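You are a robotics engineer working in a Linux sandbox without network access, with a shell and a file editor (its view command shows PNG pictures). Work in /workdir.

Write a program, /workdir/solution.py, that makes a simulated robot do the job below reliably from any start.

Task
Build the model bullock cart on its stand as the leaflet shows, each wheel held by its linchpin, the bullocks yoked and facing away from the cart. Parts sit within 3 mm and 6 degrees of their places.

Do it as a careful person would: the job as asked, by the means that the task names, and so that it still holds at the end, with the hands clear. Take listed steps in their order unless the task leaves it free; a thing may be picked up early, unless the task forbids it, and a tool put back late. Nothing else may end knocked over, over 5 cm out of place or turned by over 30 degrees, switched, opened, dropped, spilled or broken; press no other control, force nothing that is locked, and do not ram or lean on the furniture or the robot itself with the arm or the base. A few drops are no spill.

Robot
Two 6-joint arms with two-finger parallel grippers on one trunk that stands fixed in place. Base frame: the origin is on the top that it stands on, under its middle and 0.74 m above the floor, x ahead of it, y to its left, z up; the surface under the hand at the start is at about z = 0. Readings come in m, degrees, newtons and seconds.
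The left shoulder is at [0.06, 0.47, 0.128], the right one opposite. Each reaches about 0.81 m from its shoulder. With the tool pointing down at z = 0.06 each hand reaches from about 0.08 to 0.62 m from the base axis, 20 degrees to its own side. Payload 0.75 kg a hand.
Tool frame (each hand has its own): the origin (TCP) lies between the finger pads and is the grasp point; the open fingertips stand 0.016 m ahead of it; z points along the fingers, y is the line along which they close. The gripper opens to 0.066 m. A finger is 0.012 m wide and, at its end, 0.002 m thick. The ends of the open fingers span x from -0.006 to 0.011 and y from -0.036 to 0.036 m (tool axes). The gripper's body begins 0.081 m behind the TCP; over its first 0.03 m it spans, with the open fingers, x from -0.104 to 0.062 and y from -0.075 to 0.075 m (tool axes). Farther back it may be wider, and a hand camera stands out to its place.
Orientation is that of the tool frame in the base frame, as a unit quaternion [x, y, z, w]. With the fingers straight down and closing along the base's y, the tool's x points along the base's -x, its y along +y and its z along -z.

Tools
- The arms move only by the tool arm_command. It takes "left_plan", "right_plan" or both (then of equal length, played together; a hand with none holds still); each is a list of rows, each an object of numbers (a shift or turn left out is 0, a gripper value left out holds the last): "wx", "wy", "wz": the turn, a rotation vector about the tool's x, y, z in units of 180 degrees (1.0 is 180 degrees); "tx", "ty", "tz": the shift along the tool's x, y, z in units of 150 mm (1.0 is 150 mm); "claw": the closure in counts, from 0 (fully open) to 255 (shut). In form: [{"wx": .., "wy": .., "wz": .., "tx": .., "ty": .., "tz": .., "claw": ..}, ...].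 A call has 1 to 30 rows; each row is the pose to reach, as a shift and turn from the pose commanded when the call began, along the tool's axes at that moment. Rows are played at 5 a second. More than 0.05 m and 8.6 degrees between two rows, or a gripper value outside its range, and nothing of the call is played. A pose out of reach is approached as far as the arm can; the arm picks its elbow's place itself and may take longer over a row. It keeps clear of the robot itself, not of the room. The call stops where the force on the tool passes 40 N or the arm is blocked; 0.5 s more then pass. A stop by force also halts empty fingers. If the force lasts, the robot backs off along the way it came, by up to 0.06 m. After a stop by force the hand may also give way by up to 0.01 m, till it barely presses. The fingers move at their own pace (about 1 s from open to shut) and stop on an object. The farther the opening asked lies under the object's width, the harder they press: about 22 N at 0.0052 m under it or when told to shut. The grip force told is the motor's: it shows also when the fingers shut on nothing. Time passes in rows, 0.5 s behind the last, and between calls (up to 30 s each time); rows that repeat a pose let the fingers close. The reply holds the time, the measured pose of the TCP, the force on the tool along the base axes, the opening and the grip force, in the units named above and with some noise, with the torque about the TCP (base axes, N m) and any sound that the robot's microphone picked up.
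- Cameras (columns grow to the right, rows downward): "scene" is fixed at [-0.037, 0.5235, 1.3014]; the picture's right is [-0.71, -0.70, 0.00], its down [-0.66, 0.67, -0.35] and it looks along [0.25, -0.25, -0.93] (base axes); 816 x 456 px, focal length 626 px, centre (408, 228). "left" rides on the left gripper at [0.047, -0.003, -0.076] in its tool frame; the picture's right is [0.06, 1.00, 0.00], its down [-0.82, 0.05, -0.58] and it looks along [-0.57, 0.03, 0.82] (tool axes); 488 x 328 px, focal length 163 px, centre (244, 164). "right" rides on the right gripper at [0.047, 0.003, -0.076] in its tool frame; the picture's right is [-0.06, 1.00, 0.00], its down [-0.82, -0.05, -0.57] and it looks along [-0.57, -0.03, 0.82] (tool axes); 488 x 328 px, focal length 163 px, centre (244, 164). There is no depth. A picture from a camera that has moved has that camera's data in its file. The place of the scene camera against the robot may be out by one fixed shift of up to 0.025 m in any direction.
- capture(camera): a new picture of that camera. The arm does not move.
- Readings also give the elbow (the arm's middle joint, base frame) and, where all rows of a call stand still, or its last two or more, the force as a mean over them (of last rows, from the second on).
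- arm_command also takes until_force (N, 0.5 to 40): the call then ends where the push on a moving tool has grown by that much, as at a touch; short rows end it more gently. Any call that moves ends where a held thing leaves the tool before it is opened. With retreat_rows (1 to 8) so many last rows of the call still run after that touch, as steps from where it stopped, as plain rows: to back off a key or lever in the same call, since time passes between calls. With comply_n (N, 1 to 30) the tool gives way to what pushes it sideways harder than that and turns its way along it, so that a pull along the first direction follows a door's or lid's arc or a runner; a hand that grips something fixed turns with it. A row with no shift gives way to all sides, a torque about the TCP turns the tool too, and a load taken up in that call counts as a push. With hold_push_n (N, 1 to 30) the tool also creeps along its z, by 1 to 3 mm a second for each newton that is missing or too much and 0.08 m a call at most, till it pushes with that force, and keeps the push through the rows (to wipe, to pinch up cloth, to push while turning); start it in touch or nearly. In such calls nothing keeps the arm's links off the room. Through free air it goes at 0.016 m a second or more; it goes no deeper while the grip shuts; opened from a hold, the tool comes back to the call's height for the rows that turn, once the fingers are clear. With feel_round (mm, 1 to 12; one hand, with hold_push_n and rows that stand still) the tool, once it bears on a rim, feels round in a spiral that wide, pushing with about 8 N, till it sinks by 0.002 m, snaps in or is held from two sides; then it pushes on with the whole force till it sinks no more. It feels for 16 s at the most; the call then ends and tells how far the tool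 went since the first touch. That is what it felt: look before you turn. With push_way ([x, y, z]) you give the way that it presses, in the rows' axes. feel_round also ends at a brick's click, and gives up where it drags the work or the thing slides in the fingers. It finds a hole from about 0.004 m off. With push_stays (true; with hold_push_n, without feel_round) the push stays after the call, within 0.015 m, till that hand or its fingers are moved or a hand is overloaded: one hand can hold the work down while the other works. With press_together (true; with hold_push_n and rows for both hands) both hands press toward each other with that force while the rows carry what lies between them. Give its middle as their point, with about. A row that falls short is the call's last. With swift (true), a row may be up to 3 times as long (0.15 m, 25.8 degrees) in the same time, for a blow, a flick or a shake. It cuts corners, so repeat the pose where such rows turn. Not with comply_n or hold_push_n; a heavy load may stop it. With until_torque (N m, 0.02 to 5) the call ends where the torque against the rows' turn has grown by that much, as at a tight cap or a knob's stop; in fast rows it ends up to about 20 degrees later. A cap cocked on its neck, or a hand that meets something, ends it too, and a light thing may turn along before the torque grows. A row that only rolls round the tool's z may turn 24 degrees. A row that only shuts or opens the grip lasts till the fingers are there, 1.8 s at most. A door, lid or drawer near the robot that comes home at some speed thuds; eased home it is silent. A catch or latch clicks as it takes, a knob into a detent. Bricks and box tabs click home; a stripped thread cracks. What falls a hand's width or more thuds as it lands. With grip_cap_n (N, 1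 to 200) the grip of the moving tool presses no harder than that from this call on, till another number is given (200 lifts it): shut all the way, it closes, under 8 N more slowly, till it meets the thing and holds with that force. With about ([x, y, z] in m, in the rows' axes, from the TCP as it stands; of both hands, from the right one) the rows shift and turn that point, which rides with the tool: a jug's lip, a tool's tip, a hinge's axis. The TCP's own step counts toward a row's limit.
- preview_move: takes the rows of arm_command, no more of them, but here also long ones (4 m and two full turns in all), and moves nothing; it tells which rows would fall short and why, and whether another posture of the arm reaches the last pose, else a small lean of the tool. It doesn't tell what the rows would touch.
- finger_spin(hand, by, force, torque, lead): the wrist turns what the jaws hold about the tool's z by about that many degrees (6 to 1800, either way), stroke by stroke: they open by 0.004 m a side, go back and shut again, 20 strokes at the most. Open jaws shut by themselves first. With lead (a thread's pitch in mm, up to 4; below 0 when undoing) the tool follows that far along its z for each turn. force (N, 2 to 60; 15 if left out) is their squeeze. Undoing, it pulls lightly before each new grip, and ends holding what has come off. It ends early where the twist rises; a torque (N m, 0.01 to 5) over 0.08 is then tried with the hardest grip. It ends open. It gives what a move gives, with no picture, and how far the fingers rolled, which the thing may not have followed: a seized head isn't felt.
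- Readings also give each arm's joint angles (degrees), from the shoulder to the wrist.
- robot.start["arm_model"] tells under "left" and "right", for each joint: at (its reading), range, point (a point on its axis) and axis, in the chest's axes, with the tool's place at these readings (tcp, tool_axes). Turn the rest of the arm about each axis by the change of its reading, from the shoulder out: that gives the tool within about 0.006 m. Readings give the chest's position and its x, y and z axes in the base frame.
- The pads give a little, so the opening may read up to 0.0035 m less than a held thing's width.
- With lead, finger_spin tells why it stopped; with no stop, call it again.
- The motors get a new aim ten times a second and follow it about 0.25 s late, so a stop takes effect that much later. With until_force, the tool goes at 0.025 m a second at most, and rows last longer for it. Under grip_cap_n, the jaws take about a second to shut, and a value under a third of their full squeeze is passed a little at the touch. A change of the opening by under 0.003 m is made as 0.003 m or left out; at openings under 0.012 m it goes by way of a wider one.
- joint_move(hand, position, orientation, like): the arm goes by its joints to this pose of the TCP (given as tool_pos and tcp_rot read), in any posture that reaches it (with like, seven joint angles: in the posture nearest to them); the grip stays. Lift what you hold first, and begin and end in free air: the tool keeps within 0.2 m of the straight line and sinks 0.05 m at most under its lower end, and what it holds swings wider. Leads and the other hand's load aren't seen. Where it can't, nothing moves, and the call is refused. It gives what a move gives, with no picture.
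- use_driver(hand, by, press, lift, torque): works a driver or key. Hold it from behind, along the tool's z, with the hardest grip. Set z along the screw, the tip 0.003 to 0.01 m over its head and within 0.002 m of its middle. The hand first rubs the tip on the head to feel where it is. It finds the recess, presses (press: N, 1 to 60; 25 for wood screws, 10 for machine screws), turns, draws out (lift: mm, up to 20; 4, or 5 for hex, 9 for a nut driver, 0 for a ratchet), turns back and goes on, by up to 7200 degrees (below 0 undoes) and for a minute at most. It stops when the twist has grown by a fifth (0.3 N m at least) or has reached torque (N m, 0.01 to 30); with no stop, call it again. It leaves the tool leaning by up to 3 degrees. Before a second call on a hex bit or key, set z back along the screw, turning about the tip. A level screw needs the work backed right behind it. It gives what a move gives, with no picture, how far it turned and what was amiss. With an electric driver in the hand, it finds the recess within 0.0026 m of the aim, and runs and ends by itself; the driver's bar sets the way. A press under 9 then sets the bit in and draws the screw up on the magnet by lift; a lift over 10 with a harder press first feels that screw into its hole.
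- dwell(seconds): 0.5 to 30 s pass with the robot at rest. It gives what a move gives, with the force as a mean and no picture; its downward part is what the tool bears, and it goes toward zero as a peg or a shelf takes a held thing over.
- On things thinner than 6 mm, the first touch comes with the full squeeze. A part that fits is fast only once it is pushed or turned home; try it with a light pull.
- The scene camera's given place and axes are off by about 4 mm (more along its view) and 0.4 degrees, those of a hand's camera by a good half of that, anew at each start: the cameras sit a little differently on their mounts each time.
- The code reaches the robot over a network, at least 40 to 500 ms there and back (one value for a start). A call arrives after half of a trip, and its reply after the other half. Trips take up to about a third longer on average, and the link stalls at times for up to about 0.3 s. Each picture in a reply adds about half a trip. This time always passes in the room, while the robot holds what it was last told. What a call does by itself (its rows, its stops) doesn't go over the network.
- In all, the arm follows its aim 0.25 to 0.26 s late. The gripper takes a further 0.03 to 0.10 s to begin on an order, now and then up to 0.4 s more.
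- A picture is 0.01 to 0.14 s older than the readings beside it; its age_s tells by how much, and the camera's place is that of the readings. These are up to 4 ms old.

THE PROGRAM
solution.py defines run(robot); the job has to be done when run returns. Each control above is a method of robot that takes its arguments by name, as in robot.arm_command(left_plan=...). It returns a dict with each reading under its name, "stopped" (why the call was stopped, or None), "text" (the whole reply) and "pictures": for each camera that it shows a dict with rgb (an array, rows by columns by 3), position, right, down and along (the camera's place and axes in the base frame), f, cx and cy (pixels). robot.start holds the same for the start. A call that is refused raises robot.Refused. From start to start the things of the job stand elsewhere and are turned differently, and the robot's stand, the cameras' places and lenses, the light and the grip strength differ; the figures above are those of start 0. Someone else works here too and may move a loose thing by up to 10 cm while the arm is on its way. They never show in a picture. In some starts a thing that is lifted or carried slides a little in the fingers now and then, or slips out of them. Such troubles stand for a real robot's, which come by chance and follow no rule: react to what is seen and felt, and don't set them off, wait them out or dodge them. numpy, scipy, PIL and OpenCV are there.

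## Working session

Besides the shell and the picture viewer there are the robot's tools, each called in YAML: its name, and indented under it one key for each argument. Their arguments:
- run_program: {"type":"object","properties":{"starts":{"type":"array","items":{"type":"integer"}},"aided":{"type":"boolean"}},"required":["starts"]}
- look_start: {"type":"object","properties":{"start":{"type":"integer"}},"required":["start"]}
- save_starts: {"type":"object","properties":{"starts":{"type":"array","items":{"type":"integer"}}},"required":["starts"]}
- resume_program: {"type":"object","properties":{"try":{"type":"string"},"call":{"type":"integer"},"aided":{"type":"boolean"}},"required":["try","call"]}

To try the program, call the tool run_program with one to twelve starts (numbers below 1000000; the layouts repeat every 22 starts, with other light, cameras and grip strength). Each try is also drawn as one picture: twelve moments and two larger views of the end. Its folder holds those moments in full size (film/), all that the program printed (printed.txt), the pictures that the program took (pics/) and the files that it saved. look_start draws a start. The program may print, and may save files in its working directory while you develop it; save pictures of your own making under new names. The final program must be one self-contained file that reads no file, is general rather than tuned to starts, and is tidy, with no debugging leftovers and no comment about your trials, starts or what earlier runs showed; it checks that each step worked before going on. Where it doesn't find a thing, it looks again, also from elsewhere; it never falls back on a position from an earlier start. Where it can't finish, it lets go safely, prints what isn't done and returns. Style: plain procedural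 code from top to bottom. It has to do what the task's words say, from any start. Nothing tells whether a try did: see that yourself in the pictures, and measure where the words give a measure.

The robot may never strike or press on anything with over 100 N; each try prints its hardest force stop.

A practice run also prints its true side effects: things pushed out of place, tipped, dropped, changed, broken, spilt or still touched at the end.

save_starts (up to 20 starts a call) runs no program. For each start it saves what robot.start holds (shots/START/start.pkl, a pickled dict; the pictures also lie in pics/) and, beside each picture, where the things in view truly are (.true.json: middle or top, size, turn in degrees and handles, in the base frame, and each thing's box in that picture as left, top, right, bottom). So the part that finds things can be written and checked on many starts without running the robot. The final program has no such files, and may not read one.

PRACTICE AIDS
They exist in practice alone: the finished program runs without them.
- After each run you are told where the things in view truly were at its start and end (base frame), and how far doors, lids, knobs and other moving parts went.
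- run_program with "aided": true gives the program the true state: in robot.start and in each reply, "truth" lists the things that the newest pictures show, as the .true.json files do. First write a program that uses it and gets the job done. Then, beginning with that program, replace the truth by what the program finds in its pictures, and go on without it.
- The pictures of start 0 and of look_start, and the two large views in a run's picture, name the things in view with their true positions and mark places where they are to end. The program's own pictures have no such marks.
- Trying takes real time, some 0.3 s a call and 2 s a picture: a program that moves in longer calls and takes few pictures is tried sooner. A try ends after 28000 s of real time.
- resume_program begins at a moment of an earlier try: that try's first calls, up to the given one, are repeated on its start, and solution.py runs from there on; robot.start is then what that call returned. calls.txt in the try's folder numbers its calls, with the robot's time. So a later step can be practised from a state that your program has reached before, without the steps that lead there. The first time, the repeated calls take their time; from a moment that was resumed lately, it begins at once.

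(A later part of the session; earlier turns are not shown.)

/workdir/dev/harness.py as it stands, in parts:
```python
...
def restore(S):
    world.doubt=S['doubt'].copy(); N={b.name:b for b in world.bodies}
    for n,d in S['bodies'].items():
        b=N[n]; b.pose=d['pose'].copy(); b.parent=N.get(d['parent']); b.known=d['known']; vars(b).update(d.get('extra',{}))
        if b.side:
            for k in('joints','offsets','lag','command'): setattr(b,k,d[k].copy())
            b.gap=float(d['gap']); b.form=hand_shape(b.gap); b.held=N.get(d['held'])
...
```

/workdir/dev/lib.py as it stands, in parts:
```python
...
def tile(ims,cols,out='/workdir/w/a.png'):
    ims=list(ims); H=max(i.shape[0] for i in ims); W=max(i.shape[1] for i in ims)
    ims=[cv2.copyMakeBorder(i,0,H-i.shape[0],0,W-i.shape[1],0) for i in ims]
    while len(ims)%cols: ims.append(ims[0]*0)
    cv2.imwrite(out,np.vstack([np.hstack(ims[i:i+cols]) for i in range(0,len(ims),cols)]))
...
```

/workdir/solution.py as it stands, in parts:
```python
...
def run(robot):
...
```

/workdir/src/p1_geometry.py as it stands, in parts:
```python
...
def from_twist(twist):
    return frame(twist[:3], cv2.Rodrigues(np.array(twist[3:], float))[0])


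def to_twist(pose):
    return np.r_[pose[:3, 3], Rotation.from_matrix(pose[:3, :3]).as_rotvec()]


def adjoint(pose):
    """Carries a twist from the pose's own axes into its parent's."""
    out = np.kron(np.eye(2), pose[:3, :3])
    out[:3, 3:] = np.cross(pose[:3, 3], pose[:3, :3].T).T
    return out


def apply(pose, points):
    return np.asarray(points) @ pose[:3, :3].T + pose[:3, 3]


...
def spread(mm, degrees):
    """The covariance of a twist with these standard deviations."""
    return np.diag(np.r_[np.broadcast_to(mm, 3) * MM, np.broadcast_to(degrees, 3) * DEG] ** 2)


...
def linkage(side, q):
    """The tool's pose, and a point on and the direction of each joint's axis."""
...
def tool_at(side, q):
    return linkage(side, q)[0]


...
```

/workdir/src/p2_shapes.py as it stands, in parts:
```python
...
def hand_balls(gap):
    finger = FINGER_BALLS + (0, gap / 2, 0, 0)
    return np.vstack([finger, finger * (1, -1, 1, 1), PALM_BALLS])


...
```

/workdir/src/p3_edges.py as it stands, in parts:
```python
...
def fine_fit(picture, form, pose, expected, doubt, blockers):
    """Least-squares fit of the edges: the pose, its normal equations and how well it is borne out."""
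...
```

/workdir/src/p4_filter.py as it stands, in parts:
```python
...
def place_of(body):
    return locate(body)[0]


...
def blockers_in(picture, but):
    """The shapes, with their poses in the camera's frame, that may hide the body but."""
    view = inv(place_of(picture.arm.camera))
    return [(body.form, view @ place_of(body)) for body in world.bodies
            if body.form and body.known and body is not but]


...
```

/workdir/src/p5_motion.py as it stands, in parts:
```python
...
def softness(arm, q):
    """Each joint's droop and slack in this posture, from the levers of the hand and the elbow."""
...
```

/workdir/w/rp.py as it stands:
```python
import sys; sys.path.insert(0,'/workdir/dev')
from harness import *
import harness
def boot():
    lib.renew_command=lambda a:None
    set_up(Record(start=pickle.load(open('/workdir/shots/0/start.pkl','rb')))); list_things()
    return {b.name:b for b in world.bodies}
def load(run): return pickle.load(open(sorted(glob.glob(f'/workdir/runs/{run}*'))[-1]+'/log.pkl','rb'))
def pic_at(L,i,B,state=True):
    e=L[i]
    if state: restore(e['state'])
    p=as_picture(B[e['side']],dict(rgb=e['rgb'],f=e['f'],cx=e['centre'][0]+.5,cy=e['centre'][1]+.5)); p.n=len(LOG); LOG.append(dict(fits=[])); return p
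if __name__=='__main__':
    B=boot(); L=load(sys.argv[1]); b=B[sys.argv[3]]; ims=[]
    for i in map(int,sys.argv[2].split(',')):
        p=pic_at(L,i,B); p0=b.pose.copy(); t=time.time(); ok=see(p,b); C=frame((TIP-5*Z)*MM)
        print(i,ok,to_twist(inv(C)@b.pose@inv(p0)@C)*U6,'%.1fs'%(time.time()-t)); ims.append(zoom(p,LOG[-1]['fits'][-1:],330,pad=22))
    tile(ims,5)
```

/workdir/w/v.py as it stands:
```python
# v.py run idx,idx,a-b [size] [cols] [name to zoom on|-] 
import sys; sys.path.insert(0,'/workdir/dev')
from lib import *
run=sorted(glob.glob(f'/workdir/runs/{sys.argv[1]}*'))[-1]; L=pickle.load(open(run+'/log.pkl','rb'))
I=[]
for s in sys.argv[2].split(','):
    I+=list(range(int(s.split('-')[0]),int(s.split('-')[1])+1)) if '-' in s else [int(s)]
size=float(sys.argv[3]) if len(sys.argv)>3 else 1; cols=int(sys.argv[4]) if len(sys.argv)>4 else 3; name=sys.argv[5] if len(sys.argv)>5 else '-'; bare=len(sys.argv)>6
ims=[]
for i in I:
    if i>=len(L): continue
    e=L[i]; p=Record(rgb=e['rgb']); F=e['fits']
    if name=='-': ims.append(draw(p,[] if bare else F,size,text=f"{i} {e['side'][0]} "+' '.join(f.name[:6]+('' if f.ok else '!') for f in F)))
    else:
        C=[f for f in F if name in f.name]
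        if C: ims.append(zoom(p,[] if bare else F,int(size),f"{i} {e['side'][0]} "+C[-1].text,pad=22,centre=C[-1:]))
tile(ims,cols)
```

View /workdir/w/a.png

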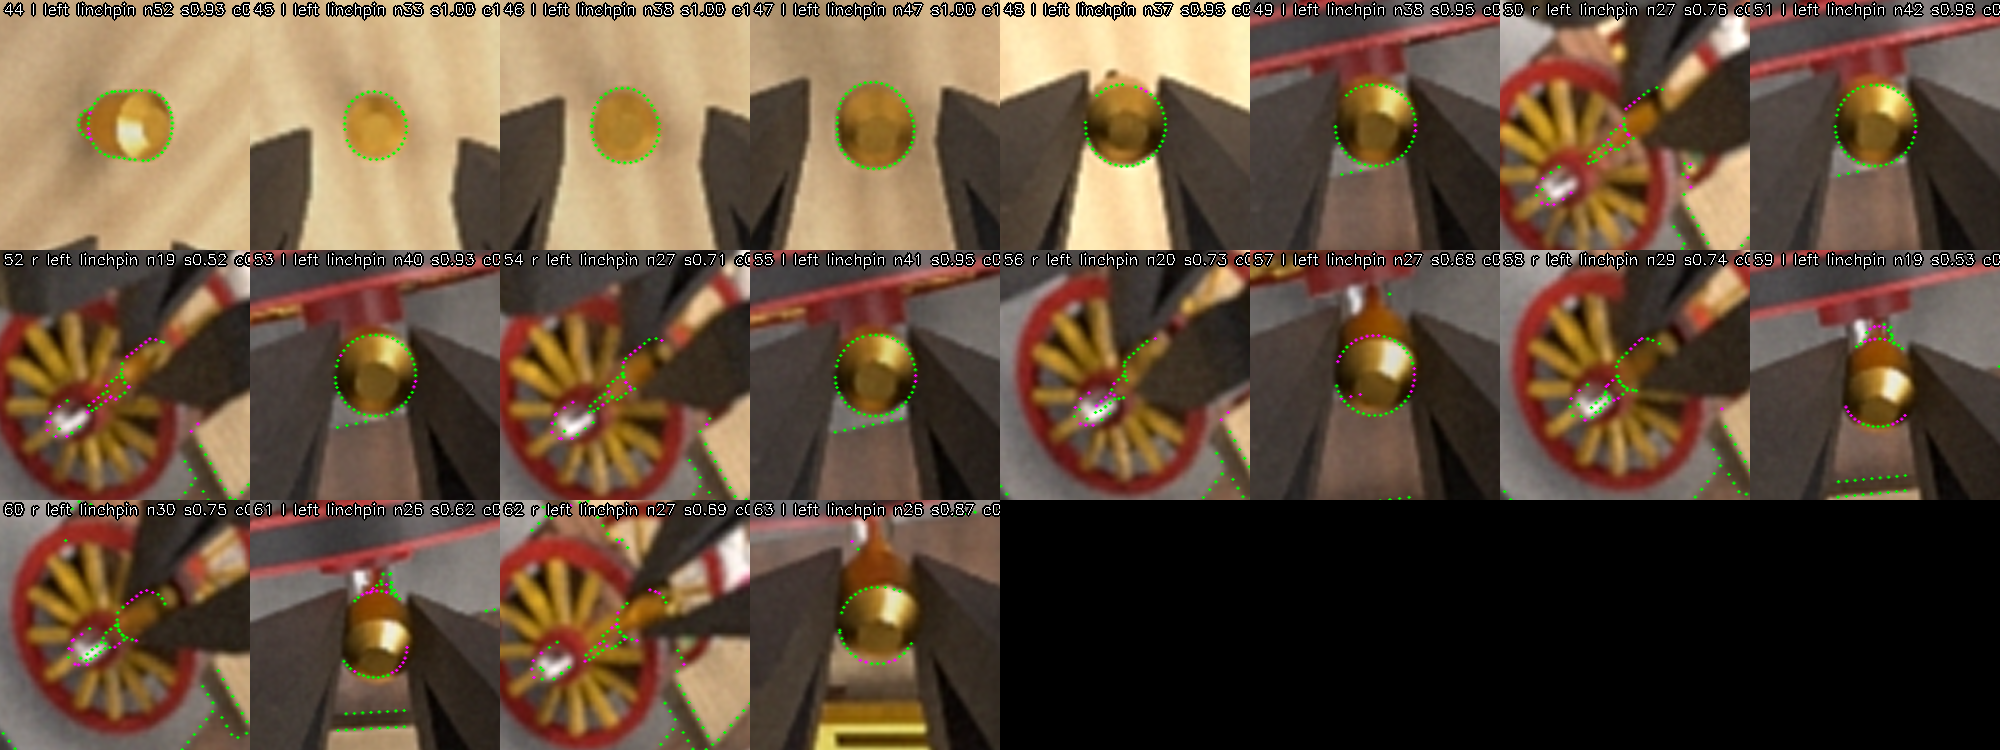

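```bash
cd /workdir; awk -F'[][]' '$2>=117' runs/018_start1/notes.txt | grep -v "CHECKPOINT\|settle" | cut -c1-110; echo; awk -F'[][]' '$2>=44 && $2<=68' runs/018_start2/notes.txt | grep -v "CHECKPOINT" | cut -c1-110;  awk -F'[][]' '$2>=105' runs/018_start2/notes.txt | grep -v "CHECKPOINT\|settle" | cut -c1-110; python3 w/v.py 018_start1 52-60 1 3; cp w/a.png w/b.png; python3 w/v.py 018_start2 48-56 1 3
```

```text
[118] views left left linchpin 40 16.63 (0.12, 0.2)
[120]  pic50 l left linchpin n81 s0.82 c0.52 x0 
[121] plan left linchpin left 19 13 2.44 7.30 7.30 2
[125]  pic51 l left linchpin n75 s0.88 c0.39 x0 
[127]  pic52 l left linchpin n85 s0.91 c0.38 x1 
[132]  pic53 l left linchpin n78 s0.94 c0.50 x0 
[132] at grip [ 0.75 -0.55  0.67 -0.34  0.21 -0.21]
[133] gap 35.70 37.00
[135]  pic54 l left linchpin n104 s0.93 c0.60 x2 
[135] lifted [ 0.08 -0.27  0.79 -1.11 -0.67  0.72] 35.70
[135] held inf 4.89 (np.int64(4), np.int64(18))
[138]  pic55 l left linchpin n100 s0.89 c0.71 x3 
[141]  pic56 r left linchpin not in view
[141] the left linchpin is not where it was
[141] left linchpin False 1 [143.9  164.47  26.9 ] 6.55

[46]  pic17 l left wheel n203 s0.95 c0.68 x0 
[46] views right left wheel 40 13.83 (0.2, 0.3)
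[48]  pic18 r left wheel n151 s0.94 c0.93 x6 
[49]  pic19 l left wheel n178 s0.95 c0.60 x1 
[49] aim 6.61 [52.75  6.47  0.64]
[50] settle 0 0.91 [ 0.07  0.09 -0.   -0.19  0.15 -0.1 ] [ 1. -1.  1.  1. -1.  1.]
[51]  pic20 r left wheel n150 s0.94 c0.94 x5 WIDE 
[52]  pic21 l right board n93 s0.88 c0.81 x1 WIDE 
[52]  pic21 l left wheel n157 s0.94 c0.58 x2 
[52] SLID left wheel [-0.49  0.19 -2.64 -0.43 -1.15 -0.13] [ 0.02 -0.    1.  ]
[52] aim 2.54 [38.48  2.5   0.47]
[53] settle 0 0.86 [-0.23 -0.2   0.28  0.22 -0.33  0.1 ] [ 1. -1.  1.  1. -1.  1.]
[54] settle 1 0.91 [ 0.02  0.04 -0.17  0.11  0.12 -0.18] [ 1. -1.  1.  1. -1.  1.]
[55] settle 2 0.22 [ 0.09 -0.08  0.13 -0.15  0.    0.19] [ 1. -1.  1.  1. -1.  1.]
[56]  pic22 r left wheel n145 s0.94 c0.93 x2 
[57]  pic23 l left wheel n163 s0.96 c0.60 x1 
[57] aim 0.13 [37.97  0.12  0.02]
[59]  pic24 r left wheel n158 s0.96 c0.94 x1 
[60]  pic25 l left wheel n162 s0.94 c0.60 x3 
[60] entered 22.41 0.50 0.07 hand [ 0.32 22.42 -0.25  0.03  0.53 -0.07]
[62]  pic26 r left board n73 s0.71 c0.58 x1 WIDE 
[62]  pic26 r right board n145 s1.00 c0.90 x1 WIDE 
[62]  pic26 r left wheel n147 s0.93 c0.93 x1 
[63]  pic27 l right board n112 s0.95 c0.93 x6 WIDE 
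[63]  pic27 l left wheel n168 s0.98 c0.57 x4 
[63] entered 0.49 0.73 0.19 hand [-0.07  0.52 -0.1   0.09  1.74  0.16]
[67]  pic28 l left wheel n137 s0.78 c0.30 x2 
[68]  pic29 r right board n144 s0.99 c0.91 x6 WIDE 
[68]  pic29 r left wheel n174 s0.89 c0.86 x2 
[68] released [0.29 0.43 1.5 ] 0.28
[68] left wheel True 1 [0.29 0.43 1.5 ] 4.63
[105]  pic47 r right wheel n152 s0.81 c0.52 x1 
[105] released [-0.39  0.83  0.44] 0.35
[105] right wheel True 1 [-0.39  0.83  0.44] 5.75
[107] views left left linchpin 40 15.81 (0.12, 0.2)
[109]  pic48 l left linchpin n64 s0.76 c0.27 x1 WIDE 
[109] no way to take the left linchpin
[109] left linchpin False 1 [-63.12 372.82  90.51] 5.03
[109] views left right linchpin 40 18.02 (0.12, 0.2)
[111]  pic49 l right linchpin n79 s0.74 c0.37 x2 WIDE 
[112] plan right linchpin left 23 10 1.67 8.65 8.65 2
[115]  pic50 l right linchpin n62 s0.67 c0.17 x2 WIDE 
[117]  pic51 l left board n51 s0.92 c0.88 x0 WIDE 
[117]  pic51 l right linchpin n66 s0.64 c0.35 x0 
[119]  pic52 l right linchpin n72 s0.59 c0.52 x0 
[119] at grip [-0.37 -0.22 -0.07  0.81  0.64  0.46]
[120] gap 35.60 37.00
[122]  pic53 l right linchpin n67 s0.60 c0.54 x1 
[122] lifted [-0.24  0.18  0.32  0.25 -0.57  1.34] 35.60
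[122] held inf 6.98 (np.int64(17), np.int64(11))
[124]  pic54 l right linchpin n54 s0.48 c0.46 x2 REJECT
[127]  pic55 r right linchpin n31 s0.50 c0.56 x5 REJECT
[127] the right linchpin is not where it was
[127] right linchpin False 1 [164.88 206.4  106.84] 7.90
```

View /workdir/w/b.png

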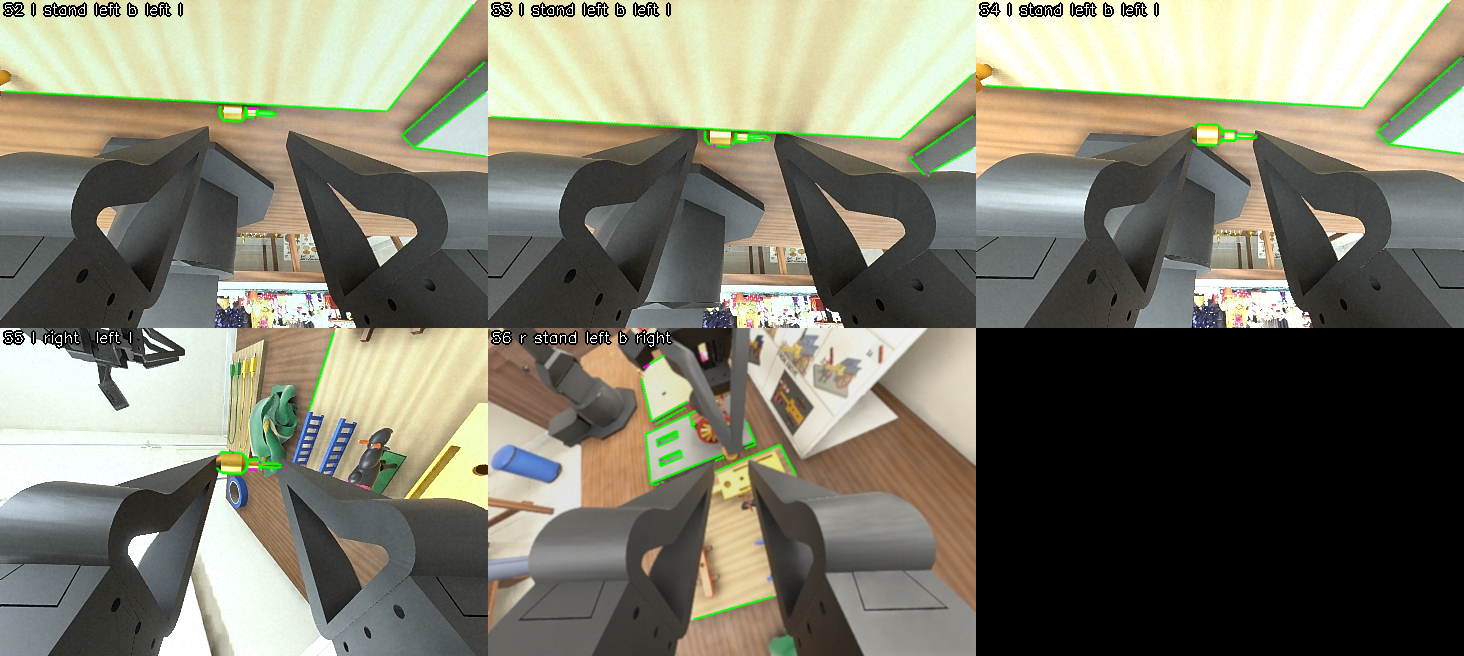

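View /workdir/w/a.png

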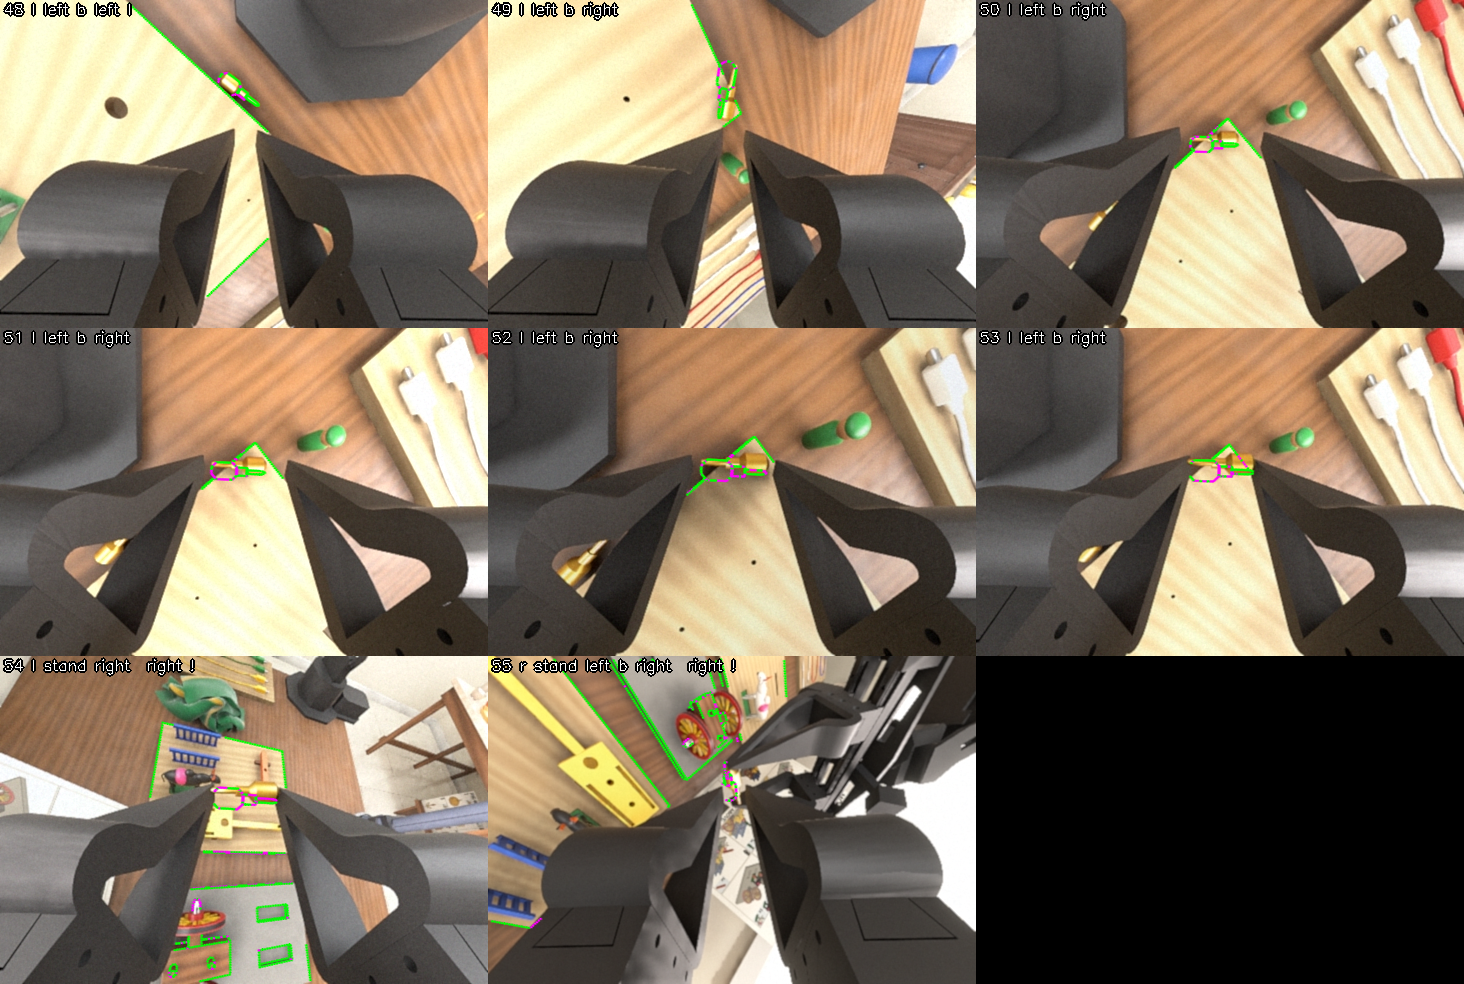

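```bash
cd /workdir; awk -F'[][]' '$2>=69 && $2<=105' runs/018_start2/notes.txt | grep -v "CHECKPOINT\|settle" | cut -c1-110; python3 w/v.py 018_start2 48-55 250 8 pin; cp w/a.png w/b.png
```

```text
[69] views left right wheel 40 33.13 (0.12, 0.2)
[71]  pic30 l right wheel n210 s0.85 c0.27 x1 
[71] plan right wheel left 1 0 0.70 1.22 1.22 0
[74]  pic31 l right wheel n134 s0.87 c0.47 x1 
[76]  pic32 l right wheel n162 s0.92 c0.57 x0 
[78]  pic33 l right wheel n195 s0.97 c0.64 x1 
[78] at grip [ 0.27 -0.02 -0.48 -0.09 -0.16  0.35]
[79] gap 4.40 5.20
[81]  pic34 l right wheel n167 s0.96 c0.60 x0 
[81] lifted [ 0.37 -0.    0.63 -0.24  0.05  0.26] 4.40
[81] seat left 0.12
[83]  pic35 l right wheel n181 s0.96 c0.68 x0 
[83] views right right wheel 1 13.51 (0.12, 0.2)
[86]  pic36 r stand n626 s0.93 c0.88 x59 WIDE 
[86]  pic36 r right wheel n144 s0.96 c0.75 x5 
[87]  pic37 l right wheel n179 s0.96 c0.68 x0 
[87] aim 3.68 [52.52  3.42  0.86]
[89]  pic38 r right wheel n135 s0.94 c0.71 x1 
[90]  pic39 l right wheel n178 s0.94 c0.69 x0 
[90] aim 0.25 [38.78  0.25  0.04]
[92]  pic40 r right wheel n96 s0.72 c0.70 x16 
[93]  pic41 l stand n323 s0.78 c0.98 x7 WIDE 
[93]  pic41 l left board n134 s0.97 c0.42 x6 WIDE 
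[93]  pic41 l right wheel n199 s0.95 c0.70 x7 WIDE 
[93] entered 24.34 1.44 0.64 hand [ 0.77 24.08  1.44 -0.53 -0.25 -0.36]
[95]  pic42 r stand n575 s0.91 c0.94 x18 WIDE 
[95]  pic42 r left board n137 s0.90 c0.71 x5 WIDE 
[95]  pic42 r right wheel n136 s0.92 c0.66 x0 
[96]  pic43 l right wheel n169 s0.95 c0.66 x2 
[96] entered 23.28 0.63 2.24 hand [-0.9  22.54  0.44 -1.66  0.59 -1.51]
[98]  pic44 r stand n555 s0.89 c0.96 x12 WIDE 
[98]  pic44 r right wheel n131 s0.90 c0.60 x0 
[99]  pic45 l right wheel n163 s0.94 c0.70 x1 
[99] entered 9.18 0.32 2.45 hand [-0.17  9.21  0.32 -0.21  0.42 -2.45]
[104]  pic46 l right board n154 s0.99 c0.55 x3 WIDE 
[104]  pic46 l right wheel n196 s0.83 c0.54 x1 
[105]  pic47 r right wheel n152 s0.81 c0.52 x1 
[105] released [-0.39  0.83  0.44] 0.35
[105] right wheel True 1 [-0.39  0.83  0.44] 5.75
```

```bash
cd /workdir; cat > w/q5.py <<'E'
import sys; sys.path.insert(0,'/workdir/dev')
from lib import *
L=pickle.load(open(sorted(glob.glob(f'/workdir/runs/{sys.argv[1]}*'))[-1]+'/log.pkl','rb'))
last={}
for i,e in enumerate(L):
    for t in e['truth'] or []:
        if any(k in t['name'] for k in sys.argv[2].split(',')) :
            v=np.r_[np.array(t['centre'])*1e3,t.get('yaw',0),t.get('tilt',0)]
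            if t['name'] not in last or abs(v-last[t['name']]).max()>1.1: print(i,e['call'],t['name'],v); last[t['name']]=v
E
python3 w/q5.py 018_start2 stand,board; echo; python3 w/q5.py 018_start0 stand,board;  echo; python3 w/q5.py 018_start1 stand,board; python3 w/v.py 018_start2 35-45 0.8 4
```

```text
0 3 cart stand [316. 207.  40. -85.   0.]
0 3 cart body board [340. -72.  11. -89.   0.]
1 6 narrow lead board [ 355. -455.    7.  -90.    0.]
3 10 cart wheel board [345. 450.   7. -90.   0.]
42 95 cart stand [318. 204.  40. -86.   0.]
44 98 cart stand [320. 199.  40. -88.   0.]

0 3 cart stand [328. 199.  40. -86.   0.]
0 3 cart body board [347. -40.  11. -91.   0.]
0 3 cart wheel board [345. 450.   7. -90.   0.]
1 6 narrow lead board [ 355. -455.    7.  -90.    0.]

0 3 cart stand [306. 190.  40. -95.   0.]
0 3 cart body board [329. -57.  11. -94.   0.]
0 3 cart wheel board [345. 450.   7. -90.   0.]
12 31 narrow lead board [ 355. -455.    7.  -90.    0.]
```

View /workdir/w/a.png

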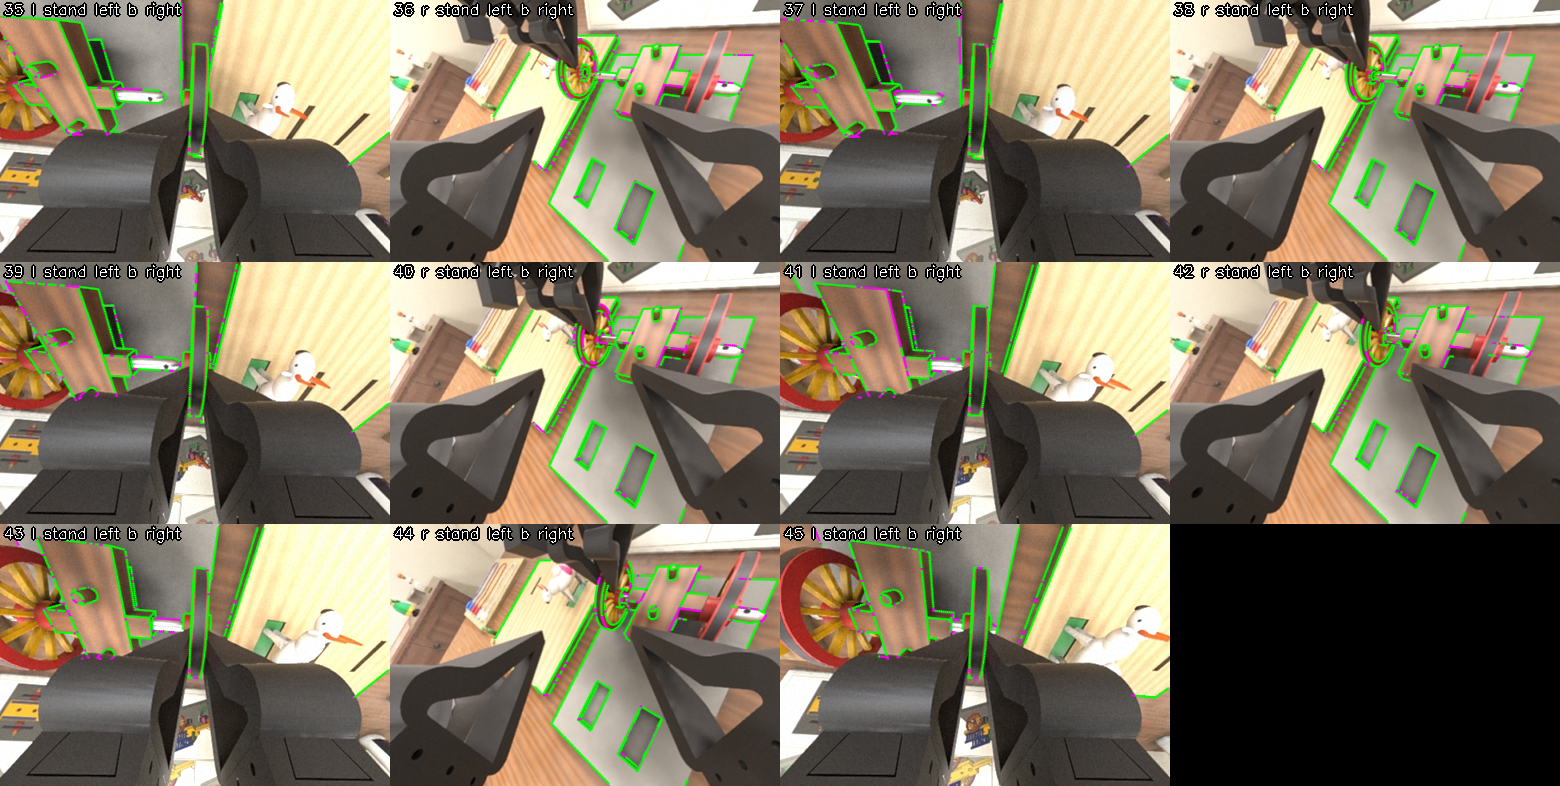

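```bash
cd /workdir; cat > w/q6.py <<'E'
from rp import *
B=boot(); L=load('018_start2')
for i in range(38,46):
    restore(L[i]['state']); l,r=world.arms
    d=cKDTree(apply(place_of(r),hand_balls(r.gap)[:,:3])).query(apply(place_of(l),hand_balls(l.gap)[:,:3]))[0].min()
    print(i,L[i]['call'],(l.joints-l.command)/DEG,(r.joints-r.command)/DEG,place_of(l)[:3,3]*1e3,place_of(r)[:3,3]*1e3,'%.0f'%(d*1e3))
print(l.joints/DEG,r.joints/DEG); print(inv(place_of(l))@place_of(r))
print(linkage('left',l.joints)[1][[2,4]],linkage('right',r.joints)[1][[2,4]])
E
cd w; python3 q6.py; cat > kb.py <<'E'
from rp import *
from scipy.optimize import least_squares
B=boot()
def levers(side,q):
    tool,P,A=linkage(side,q); return (np.cross(apply(tool,-.12*Z)-P,-Z)*A).sum(1)
def collect(run):
    import os
    f=f'/workdir/w/kb_{run}.pkl'
    if os.path.exists(f): return pickle.load(open(f,'rb'))
    L=load(run); D=[]; seen=set()
    for i,e in enumerate(L):
        key=(e['side'],tuple(np.round(e['state']['bodies'][e['side']]['joints']/DEG/3)))
        if key in seen: continue
        p=pic_at(L,i,B); a=p.arm
        for F in e['fits']:
            if F.name in('stand','left board','right board') and F.ok and F.good.sum()>100:
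                b=B[F.name]; fit=fine_fit(p,b.form,F.pose,F.pose,spread(3,1),blockers_in(p,b))
                if fit and fit.support>.75: seen.add(key); D.append((i,a.side,a.joints.copy(),F.name,fit.anchor,fit.matrix/(1+fit.count/300),fit.vector/(1+fit.count/300),fit.edges.points.mean(0),np.sign(a.joints-a.command-softness(a,a.joints)[0]),bool(a.held)))
    S=L[-1]['state']['bodies']; out=D,{k:(S[k]['offsets'],S[k+' camera']['pose']) for k in SHOULDER},{k:L[12]['state']['bodies'][k]['pose'] for k in('stand','left board','right board')}
    pickle.dump(out,open(f,'wb')); return out
def solve(run,extra,upto=999,show=False):
    D,K,P=collect(run); D=[d for d in D if d[0]<upto]; names=list(P); sides=list(K)
    ne=len(extra('left',D[0][2],D[0][8])); W=[]
    for d in D:
        A=adjoint(inv(d[4])@inv(K[d[1]][1])); H=d[5]+1e-3*np.eye(6); C=inv(H)+A@WOBBLE@A.T; W.append((np.linalg.cholesky(inv(C)).T,np.linalg.solve(H,d[6])))
    def res(x,full=False):
        R=[]
        for d,(w,m) in zip(D,W):
            k=sides.index(d[1]); v=x[18+k*(12+ne):][:12+ne]; q=d[2]+v[:6]*DEG+(v[12:]@extra(d[1],d[2],d[8])*DEG if ne else 0)
            M=inv(tool_at(d[1],q)@MOUNTS[d[1]]@from_twist(v[6:12]/U6))@P[d[3]]@from_twist(x[names.index(d[3])*6:][:6]/U6)
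            R.append(w@(to_twist(inv(d[4])@M)-m))
        if full: return np.array(R)
        pri=[x[:18]/np.tile([5,5,.3,.05,.05,2],3)]+[x[18+k*(12+ne):][:12+ne]/np.r_[[4]*6,3,3,3,.5,.5,.5,[2]*ne] for k in range(2)]
        return np.concatenate(R+pri)
    x0=np.r_[np.zeros(18),*[np.r_[K[s][0]/DEG,to_twist(inv(MOUNTS[s])@K[s][1])*U6,np.zeros(ne)] for s in sides]]
    r=least_squares(res,x0,loss='soft_l1',f_scale=2,max_nfev=8); R=res(r.x,True)
    print(run,extra.__name__,len(D),'chi2/fit',[np.mean([(x**2).sum() for x,d in zip(R,D) if d[1]==s]).round(1) for s in sides],'max',np.sort((R**2).sum(1))[-4:])
    if show:
        for k,s in enumerate(sides): print('  ',s,r.x[18+k*(12+ne):][:12+ne],'\n    filter',x0[18+k*(12+ne):][:12])
        print('  ',r.x[:18].reshape(3,6)[:,[0,1,2,5]].ravel())
def const(s,q,w): return np.zeros((0,6))
def sag(s,q,w): return np.diag(levers(s,q)-[0,.3,.3,0,0,0])[1:5]*3
def gain(s,q,w): return np.diag(q-np.array([0,0,.6,0,1.5,0]))
def back(s,q,w): return np.diag(w)*.2
if __name__=='__main__':
  for run,upto in(('018_start0',999),('018_start1',999),('018_start2',42)):
    for m in(const,sag,gain,back): solve(run,m,upto,True if m is const or run[-1]=='0' else False)
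E
time python3 kb.py
```

```text
38 89 [ 0.12  0.09  0.91  0.06 -0.32  0.25] [ 0.1   0.53  0.81  0.22  0.3  -0.17] [377.88 295.41  84.79] [305.49 211.93 121.37] 42
39 90 [ 0.12  0.09  0.91  0.06 -0.32  0.25] [ 0.1   0.53  0.81  0.22  0.3  -0.17] [378.05 295.53  84.77] [305.55 212.26 120.87] 43
40 92 [ 1.01 -0.    1.14  0.28  0.36  0.64] [ 0.07  0.52  0.89  0.2   0.13 -0.1 ] [379.64 286.59  84.58] [305.58 212.42 120.79] 38
41 93 [ 1.01 -0.    1.14  0.28  0.36  0.64] [ 0.07  0.52  0.89  0.2   0.13 -0.1 ] [379.72 286.54  84.48] [305.63 212.6  120.57] 38
42 95 [1.63 0.09 1.23 0.81 0.76 0.93] [ 0.07  0.6   0.8   0.21  0.13 -0.13] [384.4  275.75  84.5 ] [305.72 212.8  120.3 ] 38
43 96 [1.63 0.09 1.23 0.81 0.76 0.93] [ 0.07  0.6   0.8   0.21  0.13 -0.13] [384.44 275.76  84.5 ] [305.74 212.9  120.14] 38
44 98 [ 0.6   0.26  0.77  0.56 -0.03  0.24] [ 0.04  0.66  0.72  0.26  0.13 -0.19] [388.7  255.2   84.71] [306.06 213.01 119.97] 38
45 99 [ 0.6   0.26  0.77  0.56 -0.03  0.24] [ 0.04  0.66  0.72  0.26  0.13 -0.19] [388.73 255.21  84.69] [306.09 213.07 119.85] 38
[-33.26  12.2   11.96  -0.14  67.17 -40.08] [  73.87   49.31  -40.31  -35.52   31.45 -103.81]
[[-0.66 -0.47 -0.58  0.09]
 [ 0.   -0.78  0.62 -0.03]
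 [-0.75  0.41  0.52 -0.03]
 [ 0.    0.    0.    1.  ]]
[[0.16 0.4  0.41]
 [0.39 0.25 0.29]] [[ 0.13 -0.21  0.28]
 [ 0.22  0.07  0.23]]Traceback (most recent call last):
  File "/workdir/w/kb.py", line 47, in <module>
    for m in(const,sag,gain,back): solve(run,m,upto,True if m is const or run[-1]=='0' else False)
                                   ~~~~~^^^^^^^^^^^^^^^^^^^^^^^^^^^^^^^^^^^^^^^^^^^^^^^^^^^^^^^^^^
  File "/workdir/w/kb.py", line 25, in solve
    A=adjoint(inv(d[4])@inv(K[d[1]][1])); H=d[5]+1e-3*np.eye(6); C=inv(H)+A@WOBBLE@A.T; W.append((np.linalg.cholesky(inv(C)).T,np.linalg.solve(H,d[6])))
                                                                                                  ~~~~~~~~~~~~~~~~~~^^^^^^^^
    r = gufunc(a, signature=signature)
    raise LinAlgError("Matrix is not positive definite")
numpy.linalg.LinAlgError: Matrix is not positive definite

real	0m5.470s
user	0m5.478s
sys	0m0.258s
```

```bash
cd /workdir/w; sed -i 's/H=d\[5\]+1e-3\*np.eye(6)/H=(d[5]+d[5].T)\/2+inv(spread(30,20))/' kb.py; time python3 kb.py
```

```text
018_start0 const 144 chi2/fit [np.float64(20.3), np.float64(9.8)] max [235.11 290.21 391.84 622.33]
   left [-1.75  0.34 -0.45  4.5   0.07  0.7  -2.97  1.19 -0.71 -0.09 -0.12  0.  ] 
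    filter [-1.79  0.39 -0.51  4.48  0.12  0.75 -3.11  1.07 -0.82 -0.12 -0.08 -0.02]
   right [-0.34 -0.09 -0.25  0.79  0.81  1.08  0.77 -1.82  2.38 -0.14  0.07  0.05] 
    filter [-0.33 -0.06 -0.3   0.75  0.88  0.94  0.85 -1.62  2.13 -0.13 -0.06  0.2 ]
   [ 0.35 -2.37 -0.04  0.16 -0.89  2.92 -0.55  0.19  0.16  2.13  0.22  0.19]
018_start0 sag 144 chi2/fit [np.float64(20.2), np.float64(9.7)] max [233.16 288.48 390.73 634.38]
   left [-1.71  0.41 -0.51  4.48  0.12  0.71 -2.92  1.   -0.44 -0.1  -0.14 -0.01 -0.08 -0.03  0.55  0.56] 
    filter [-1.79  0.39 -0.51  4.48  0.12  0.75 -3.11  1.07 -0.82 -0.12 -0.08 -0.02]
   right [-0.35  0.17 -0.42  0.81  0.88  1.05  0.64 -1.7   2.12 -0.15  0.07  0.05 -0.11 -0.49 -0.07  0.19] 
    filter [-0.33 -0.06 -0.3   0.75  0.88  0.94  0.85 -1.62  2.13 -0.13 -0.06  0.2 ]
   [ 0.09 -2.5  -0.37  0.19 -0.81  3.09 -0.96  0.22  0.41  2.29 -0.18  0.2 ]
018_start0 gain 144 chi2/fit [np.float64(20.4), np.float64(9.0)] max [232.69 291.33 392.83 641.11]
   left [-1.89  0.55 -0.63  4.47  0.12  0.79 -2.93  1.18 -0.69 -0.1  -0.1  -0.07 -0.09 -0.13  0.06 -0.01  0.07 -0.01] 
    filter [-1.79  0.39 -0.51  4.48  0.12  0.75 -3.11  1.07 -0.82 -0.12 -0.08 -0.02]
   right [-0.38 -0.11 -0.07  0.79  0.85  0.99  0.91 -1.52  1.89 -0.16  0.01  0.12 -0.01  0.06  0.15 -0.01 -0.   -0.02] 
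    filter [-0.33 -0.06 -0.3   0.75  0.88  0.94  0.85 -1.62  2.13 -0.13 -0.06  0.2 ]
   [ 0.15 -1.37 -0.25  0.07 -0.19  1.92 -0.9   0.07  0.04  1.05  0.23  0.11]
018_start0 back 144 chi2/fit [np.float64(20.2), np.float64(9.8)] max [241.07 291.73 390.64 612.25]
   left [-1.75  0.34 -0.45  4.5   0.07  0.7  -2.96  1.19 -0.74 -0.09 -0.12  0.    0.   -0.03 -0.07 -0.11 -0.06  0.09] 
    filter [-1.79  0.39 -0.51  4.48  0.12  0.75 -3.11  1.07 -0.82 -0.12 -0.08 -0.02]
   right [-0.33 -0.05 -0.29  0.78  0.84  1.11  0.75 -1.77  2.23 -0.15  0.06  0.04 -0.09  0.   -0.17  0.01 -0.18  0.07] 
    filter [-0.33 -0.06 -0.3   0.75  0.88  0.94  0.85 -1.62  2.13 -0.13 -0.06  0.2 ]
   [ 0.37 -2.39 -0.06  0.15 -0.89  2.91 -0.55  0.19  0.08  2.15  0.16  0.19]
018_start1 const 58 chi2/fit [np.float64(3.2), np.float64(0.8)] max [10.02 10.5  12.22 15.52]
   left [ 0.08 -0.05 -0.11 -1.08 -0.05  1.41 -2.55  0.16  1.16  0.15 -0.14 -0.01] 
    filter [ 0.18 -0.03 -0.06 -1.11 -0.04  1.15 -2.37 -0.01  0.98  0.08 -0.23  0.2 ]
   right [-0.13  0.24 -0.28 -0.75  1.8   0.97  0.18 -3.12 -0.47 -0.14  0.09  0.08] 
    filter [-0.11  0.27 -0.35 -0.74  1.76  0.67  0.53 -3.46 -0.24 -0.15 -0.07  0.25]
   [-0.11  0.53 -0.03 -0.14  0.74 -0.69  0.36 -0.14 -0.48 -0.9  -0.07 -0.13]
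018_start1 sag 58 chi2/fit [np.float64(3.1), np.float64(0.8)] max [ 9.86 10.04 11.53 15.78]
018_start1 gain 58 chi2/fit [np.float64(3.1), np.float64(0.7)] max [ 9.35  9.67 11.24 15.84]
018_start1 back 58 chi2/fit [np.float64(3.2), np.float64(0.7)] max [ 9.93 10.3  12.62 15.93]
018_start2 const 40 chi2/fit [np.float64(44.5), np.float64(11.5)] max [185.2  242.1  246.96 253.13]
   left [ 0.09 -0.04  0.19 -0.1  -0.59  2.23 -0.93 -1.22  4.65  0.14 -0.04 -0.02] 
    filter [ 0.26  0.06  0.22 -0.07 -0.66  2.28 -0.95 -1.05  4.69  0.13 -0.    0.08]
   right [ 1.62  1.21 -1.21 -4.39 -0.19  2.05 -1.39 -1.55  2.29 -0.03 -0.21  0.06] 
    filter [ 1.56  1.17 -1.27 -4.35 -0.13  2.05 -1.26 -1.65  2.51 -0.09 -0.17 -0.  ]
   [ 0.02  0.39  0.13  0.12  0.37  0.28 -0.08  0.05 -0.14  0.65 -0.34  0.06]
018_start2 sag 40 chi2/fit [np.float64(45.4), np.float64(8.8)] max [193.39 247.1  249.88 261.2 ]
018_start2 gain 40 chi2/fit [np.float64(42.0), np.float64(9.4)] max [163.81 225.94 240.43 252.03]
018_start2 back 40 chi2/fit [np.float64(42.1), np.float64(10.8)] max [166.51 221.05 240.59 246.58]
real	0m52.593s
user	0m58.728s
sys	0m0.128s
```

```bash
cd /workdir/w; cat > q7.py <<'E'
from kb import *
for run in('018_start0','018_start2'):
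  D,K,P=collect(run); print(run)
  for name in P:
    out=[]
    for d in D:
        if d[3]!=name: continue
        H=(d[5]+d[5].T)/2+inv(spread(30,20)); M=tool_at(d[1],d[2]+K[d[1]][0])@K[d[1]][1]@d[4]
        # planar offset given good z/tilt
        e=to_twist(inv(inv(K[d[1]][1])@inv(tool_at(d[1],d[2]+K[d[1]][0]))@P[name])@d[4])+np.linalg.solve(H,d[6]); ix=[0,1,5]
        A=adjoint(inv(d[4])@inv(K[d[1]][1])); Hh=inv(inv(H)+A@WOBBLE@A.T); x=np.linalg.solve(Hh[np.ix_(ix,ix)],(Hh@e)[ix])
        out.append(f'{d[0]}{d[1][0]}:{x[0]*1e3:.1f},{x[1]*1e3:.1f}')
    print(name,' '.join(out[:26]))
E
python3 q7.py
```

```text
018_start0
stand 1l:0.3,-2.3 2l:0.6,-1.2 5l:0.3,-2.3 8r:0.1,-1.5 9r:0.5,-1.6 10r:-0.7,-1.6 13l:0.3,-2.2 14l:-0.5,-1.5 15l:-0.5,-1.1 16l:-0.6,-2.3 17l:0.6,-2.4 18r:-0.4,-1.7 21l:0.7,-2.8 22r:-0.1,-1.5 23l:0.6,-2.6 25l:1.2,-1.8 26l:0.9,-2.4 33l:0.5,-1.7 34r:1.0,-1.9 35l:0.5,-1.3 36r:1.2,-1.9 37l:0.2,-1.9 39l:0.3,-2.0 41l:0.4,-2.2 42l:0.7,-2.3 49l:0.3,-2.1
left board 2l:-1.1,1.7 5l:-1.0,2.4 9r:-1.5,0.1 12l:-1.4,2.7 23l:-1.6,2.1 25l:-2.8,1.2 26l:-1.8,1.7 28l:-0.8,2.4 41l:1.4,11.2 42l:0.7,10.0 45l:-0.8,2.1 46l:-1.1,2.0 47l:-0.9,2.1 76l:-0.5,9.9 77r:-1.8,1.3 78l:-0.6,2.1 81l:-1.0,4.8 82l:-1.7,5.0 83l:16.2,3.8 102l:-0.7,13.3 103l:-0.2,2.0 104l:-0.6,2.7 107l:-0.7,2.5 109l:-0.9,2.5 111l:-1.1,2.4 113l:-1.2,2.4
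right board 5l:-0.5,2.4 8r:1.3,1.3 10r:0.9,2.1 17l:-0.4,1.7 50r:-0.1,1.8 52r:-0.0,2.3 69l:-0.6,2.1 71l:-0.9,1.8 73l:-0.7,2.0 74l:-0.6,2.5 76l:-0.2,1.8 78l:-0.5,1.8 85l:-0.7,1.7 89l:-0.9,1.8 91l:-0.5,1.8 93l:-1.3,1.7 95l:0.0,1.5 97l:-0.4,1.7 140l:-0.6,1.9 141l:-0.3,1.6 142l:-0.1,2.0 143l:-0.9,1.9 144l:0.1,1.6 145l:-0.9,1.6 156r:0.5,2.4 157r:0.7,2.0
018_start2
stand 1l:-0.9,-0.3 2l:-0.5,-0.0 4l:-1.3,-1.4 5l:-0.8,-0.5 8r:-1.6,1.5 9r:-1.0,1.3 10r:-0.4,1.3 13l:-1.1,-0.7 17l:-1.4,-0.7 18r:-0.5,1.4 21l:-1.2,-0.6 22r:-0.5,1.0 23l:-1.2,-0.9 24r:-0.7,1.1 25l:-1.1,-0.7 27l:-1.3,-0.4 28l:-1.3,-0.1 36r:-1.3,1.5 39l:-0.7,-0.0 40r:-1.2,1.7 41l:-2.2,-5.1 43l:-2.9,2.6 45l:-4.7,7.6 46l:-4.4,7.7 55r:-5.8,10.0
left board 4l:0.5,1.8 5l:0.9,0.1 9r:0.0,0.2 12l:1.1,1.4 25l:1.9,0.1 28l:1.6,0.2 30l:2.1,1.2 36r:1.1,-0.4 39l:0.5,1.4 40r:0.7,-0.3 41l:1.6,6.7 43l:0.7,1.5 45l:0.9,1.3 46l:0.5,0.9 48l:1.6,1.6
right board 5l:1.3,-1.3 8r:1.7,2.5 10r:0.2,3.3 18r:0.9,2.9 22r:1.0,3.1 24r:1.1,3.2 27l:2.3,-6.2 28l:0.2,-5.2 46l:-0.5,6.4 54l:0.8,6.0
```

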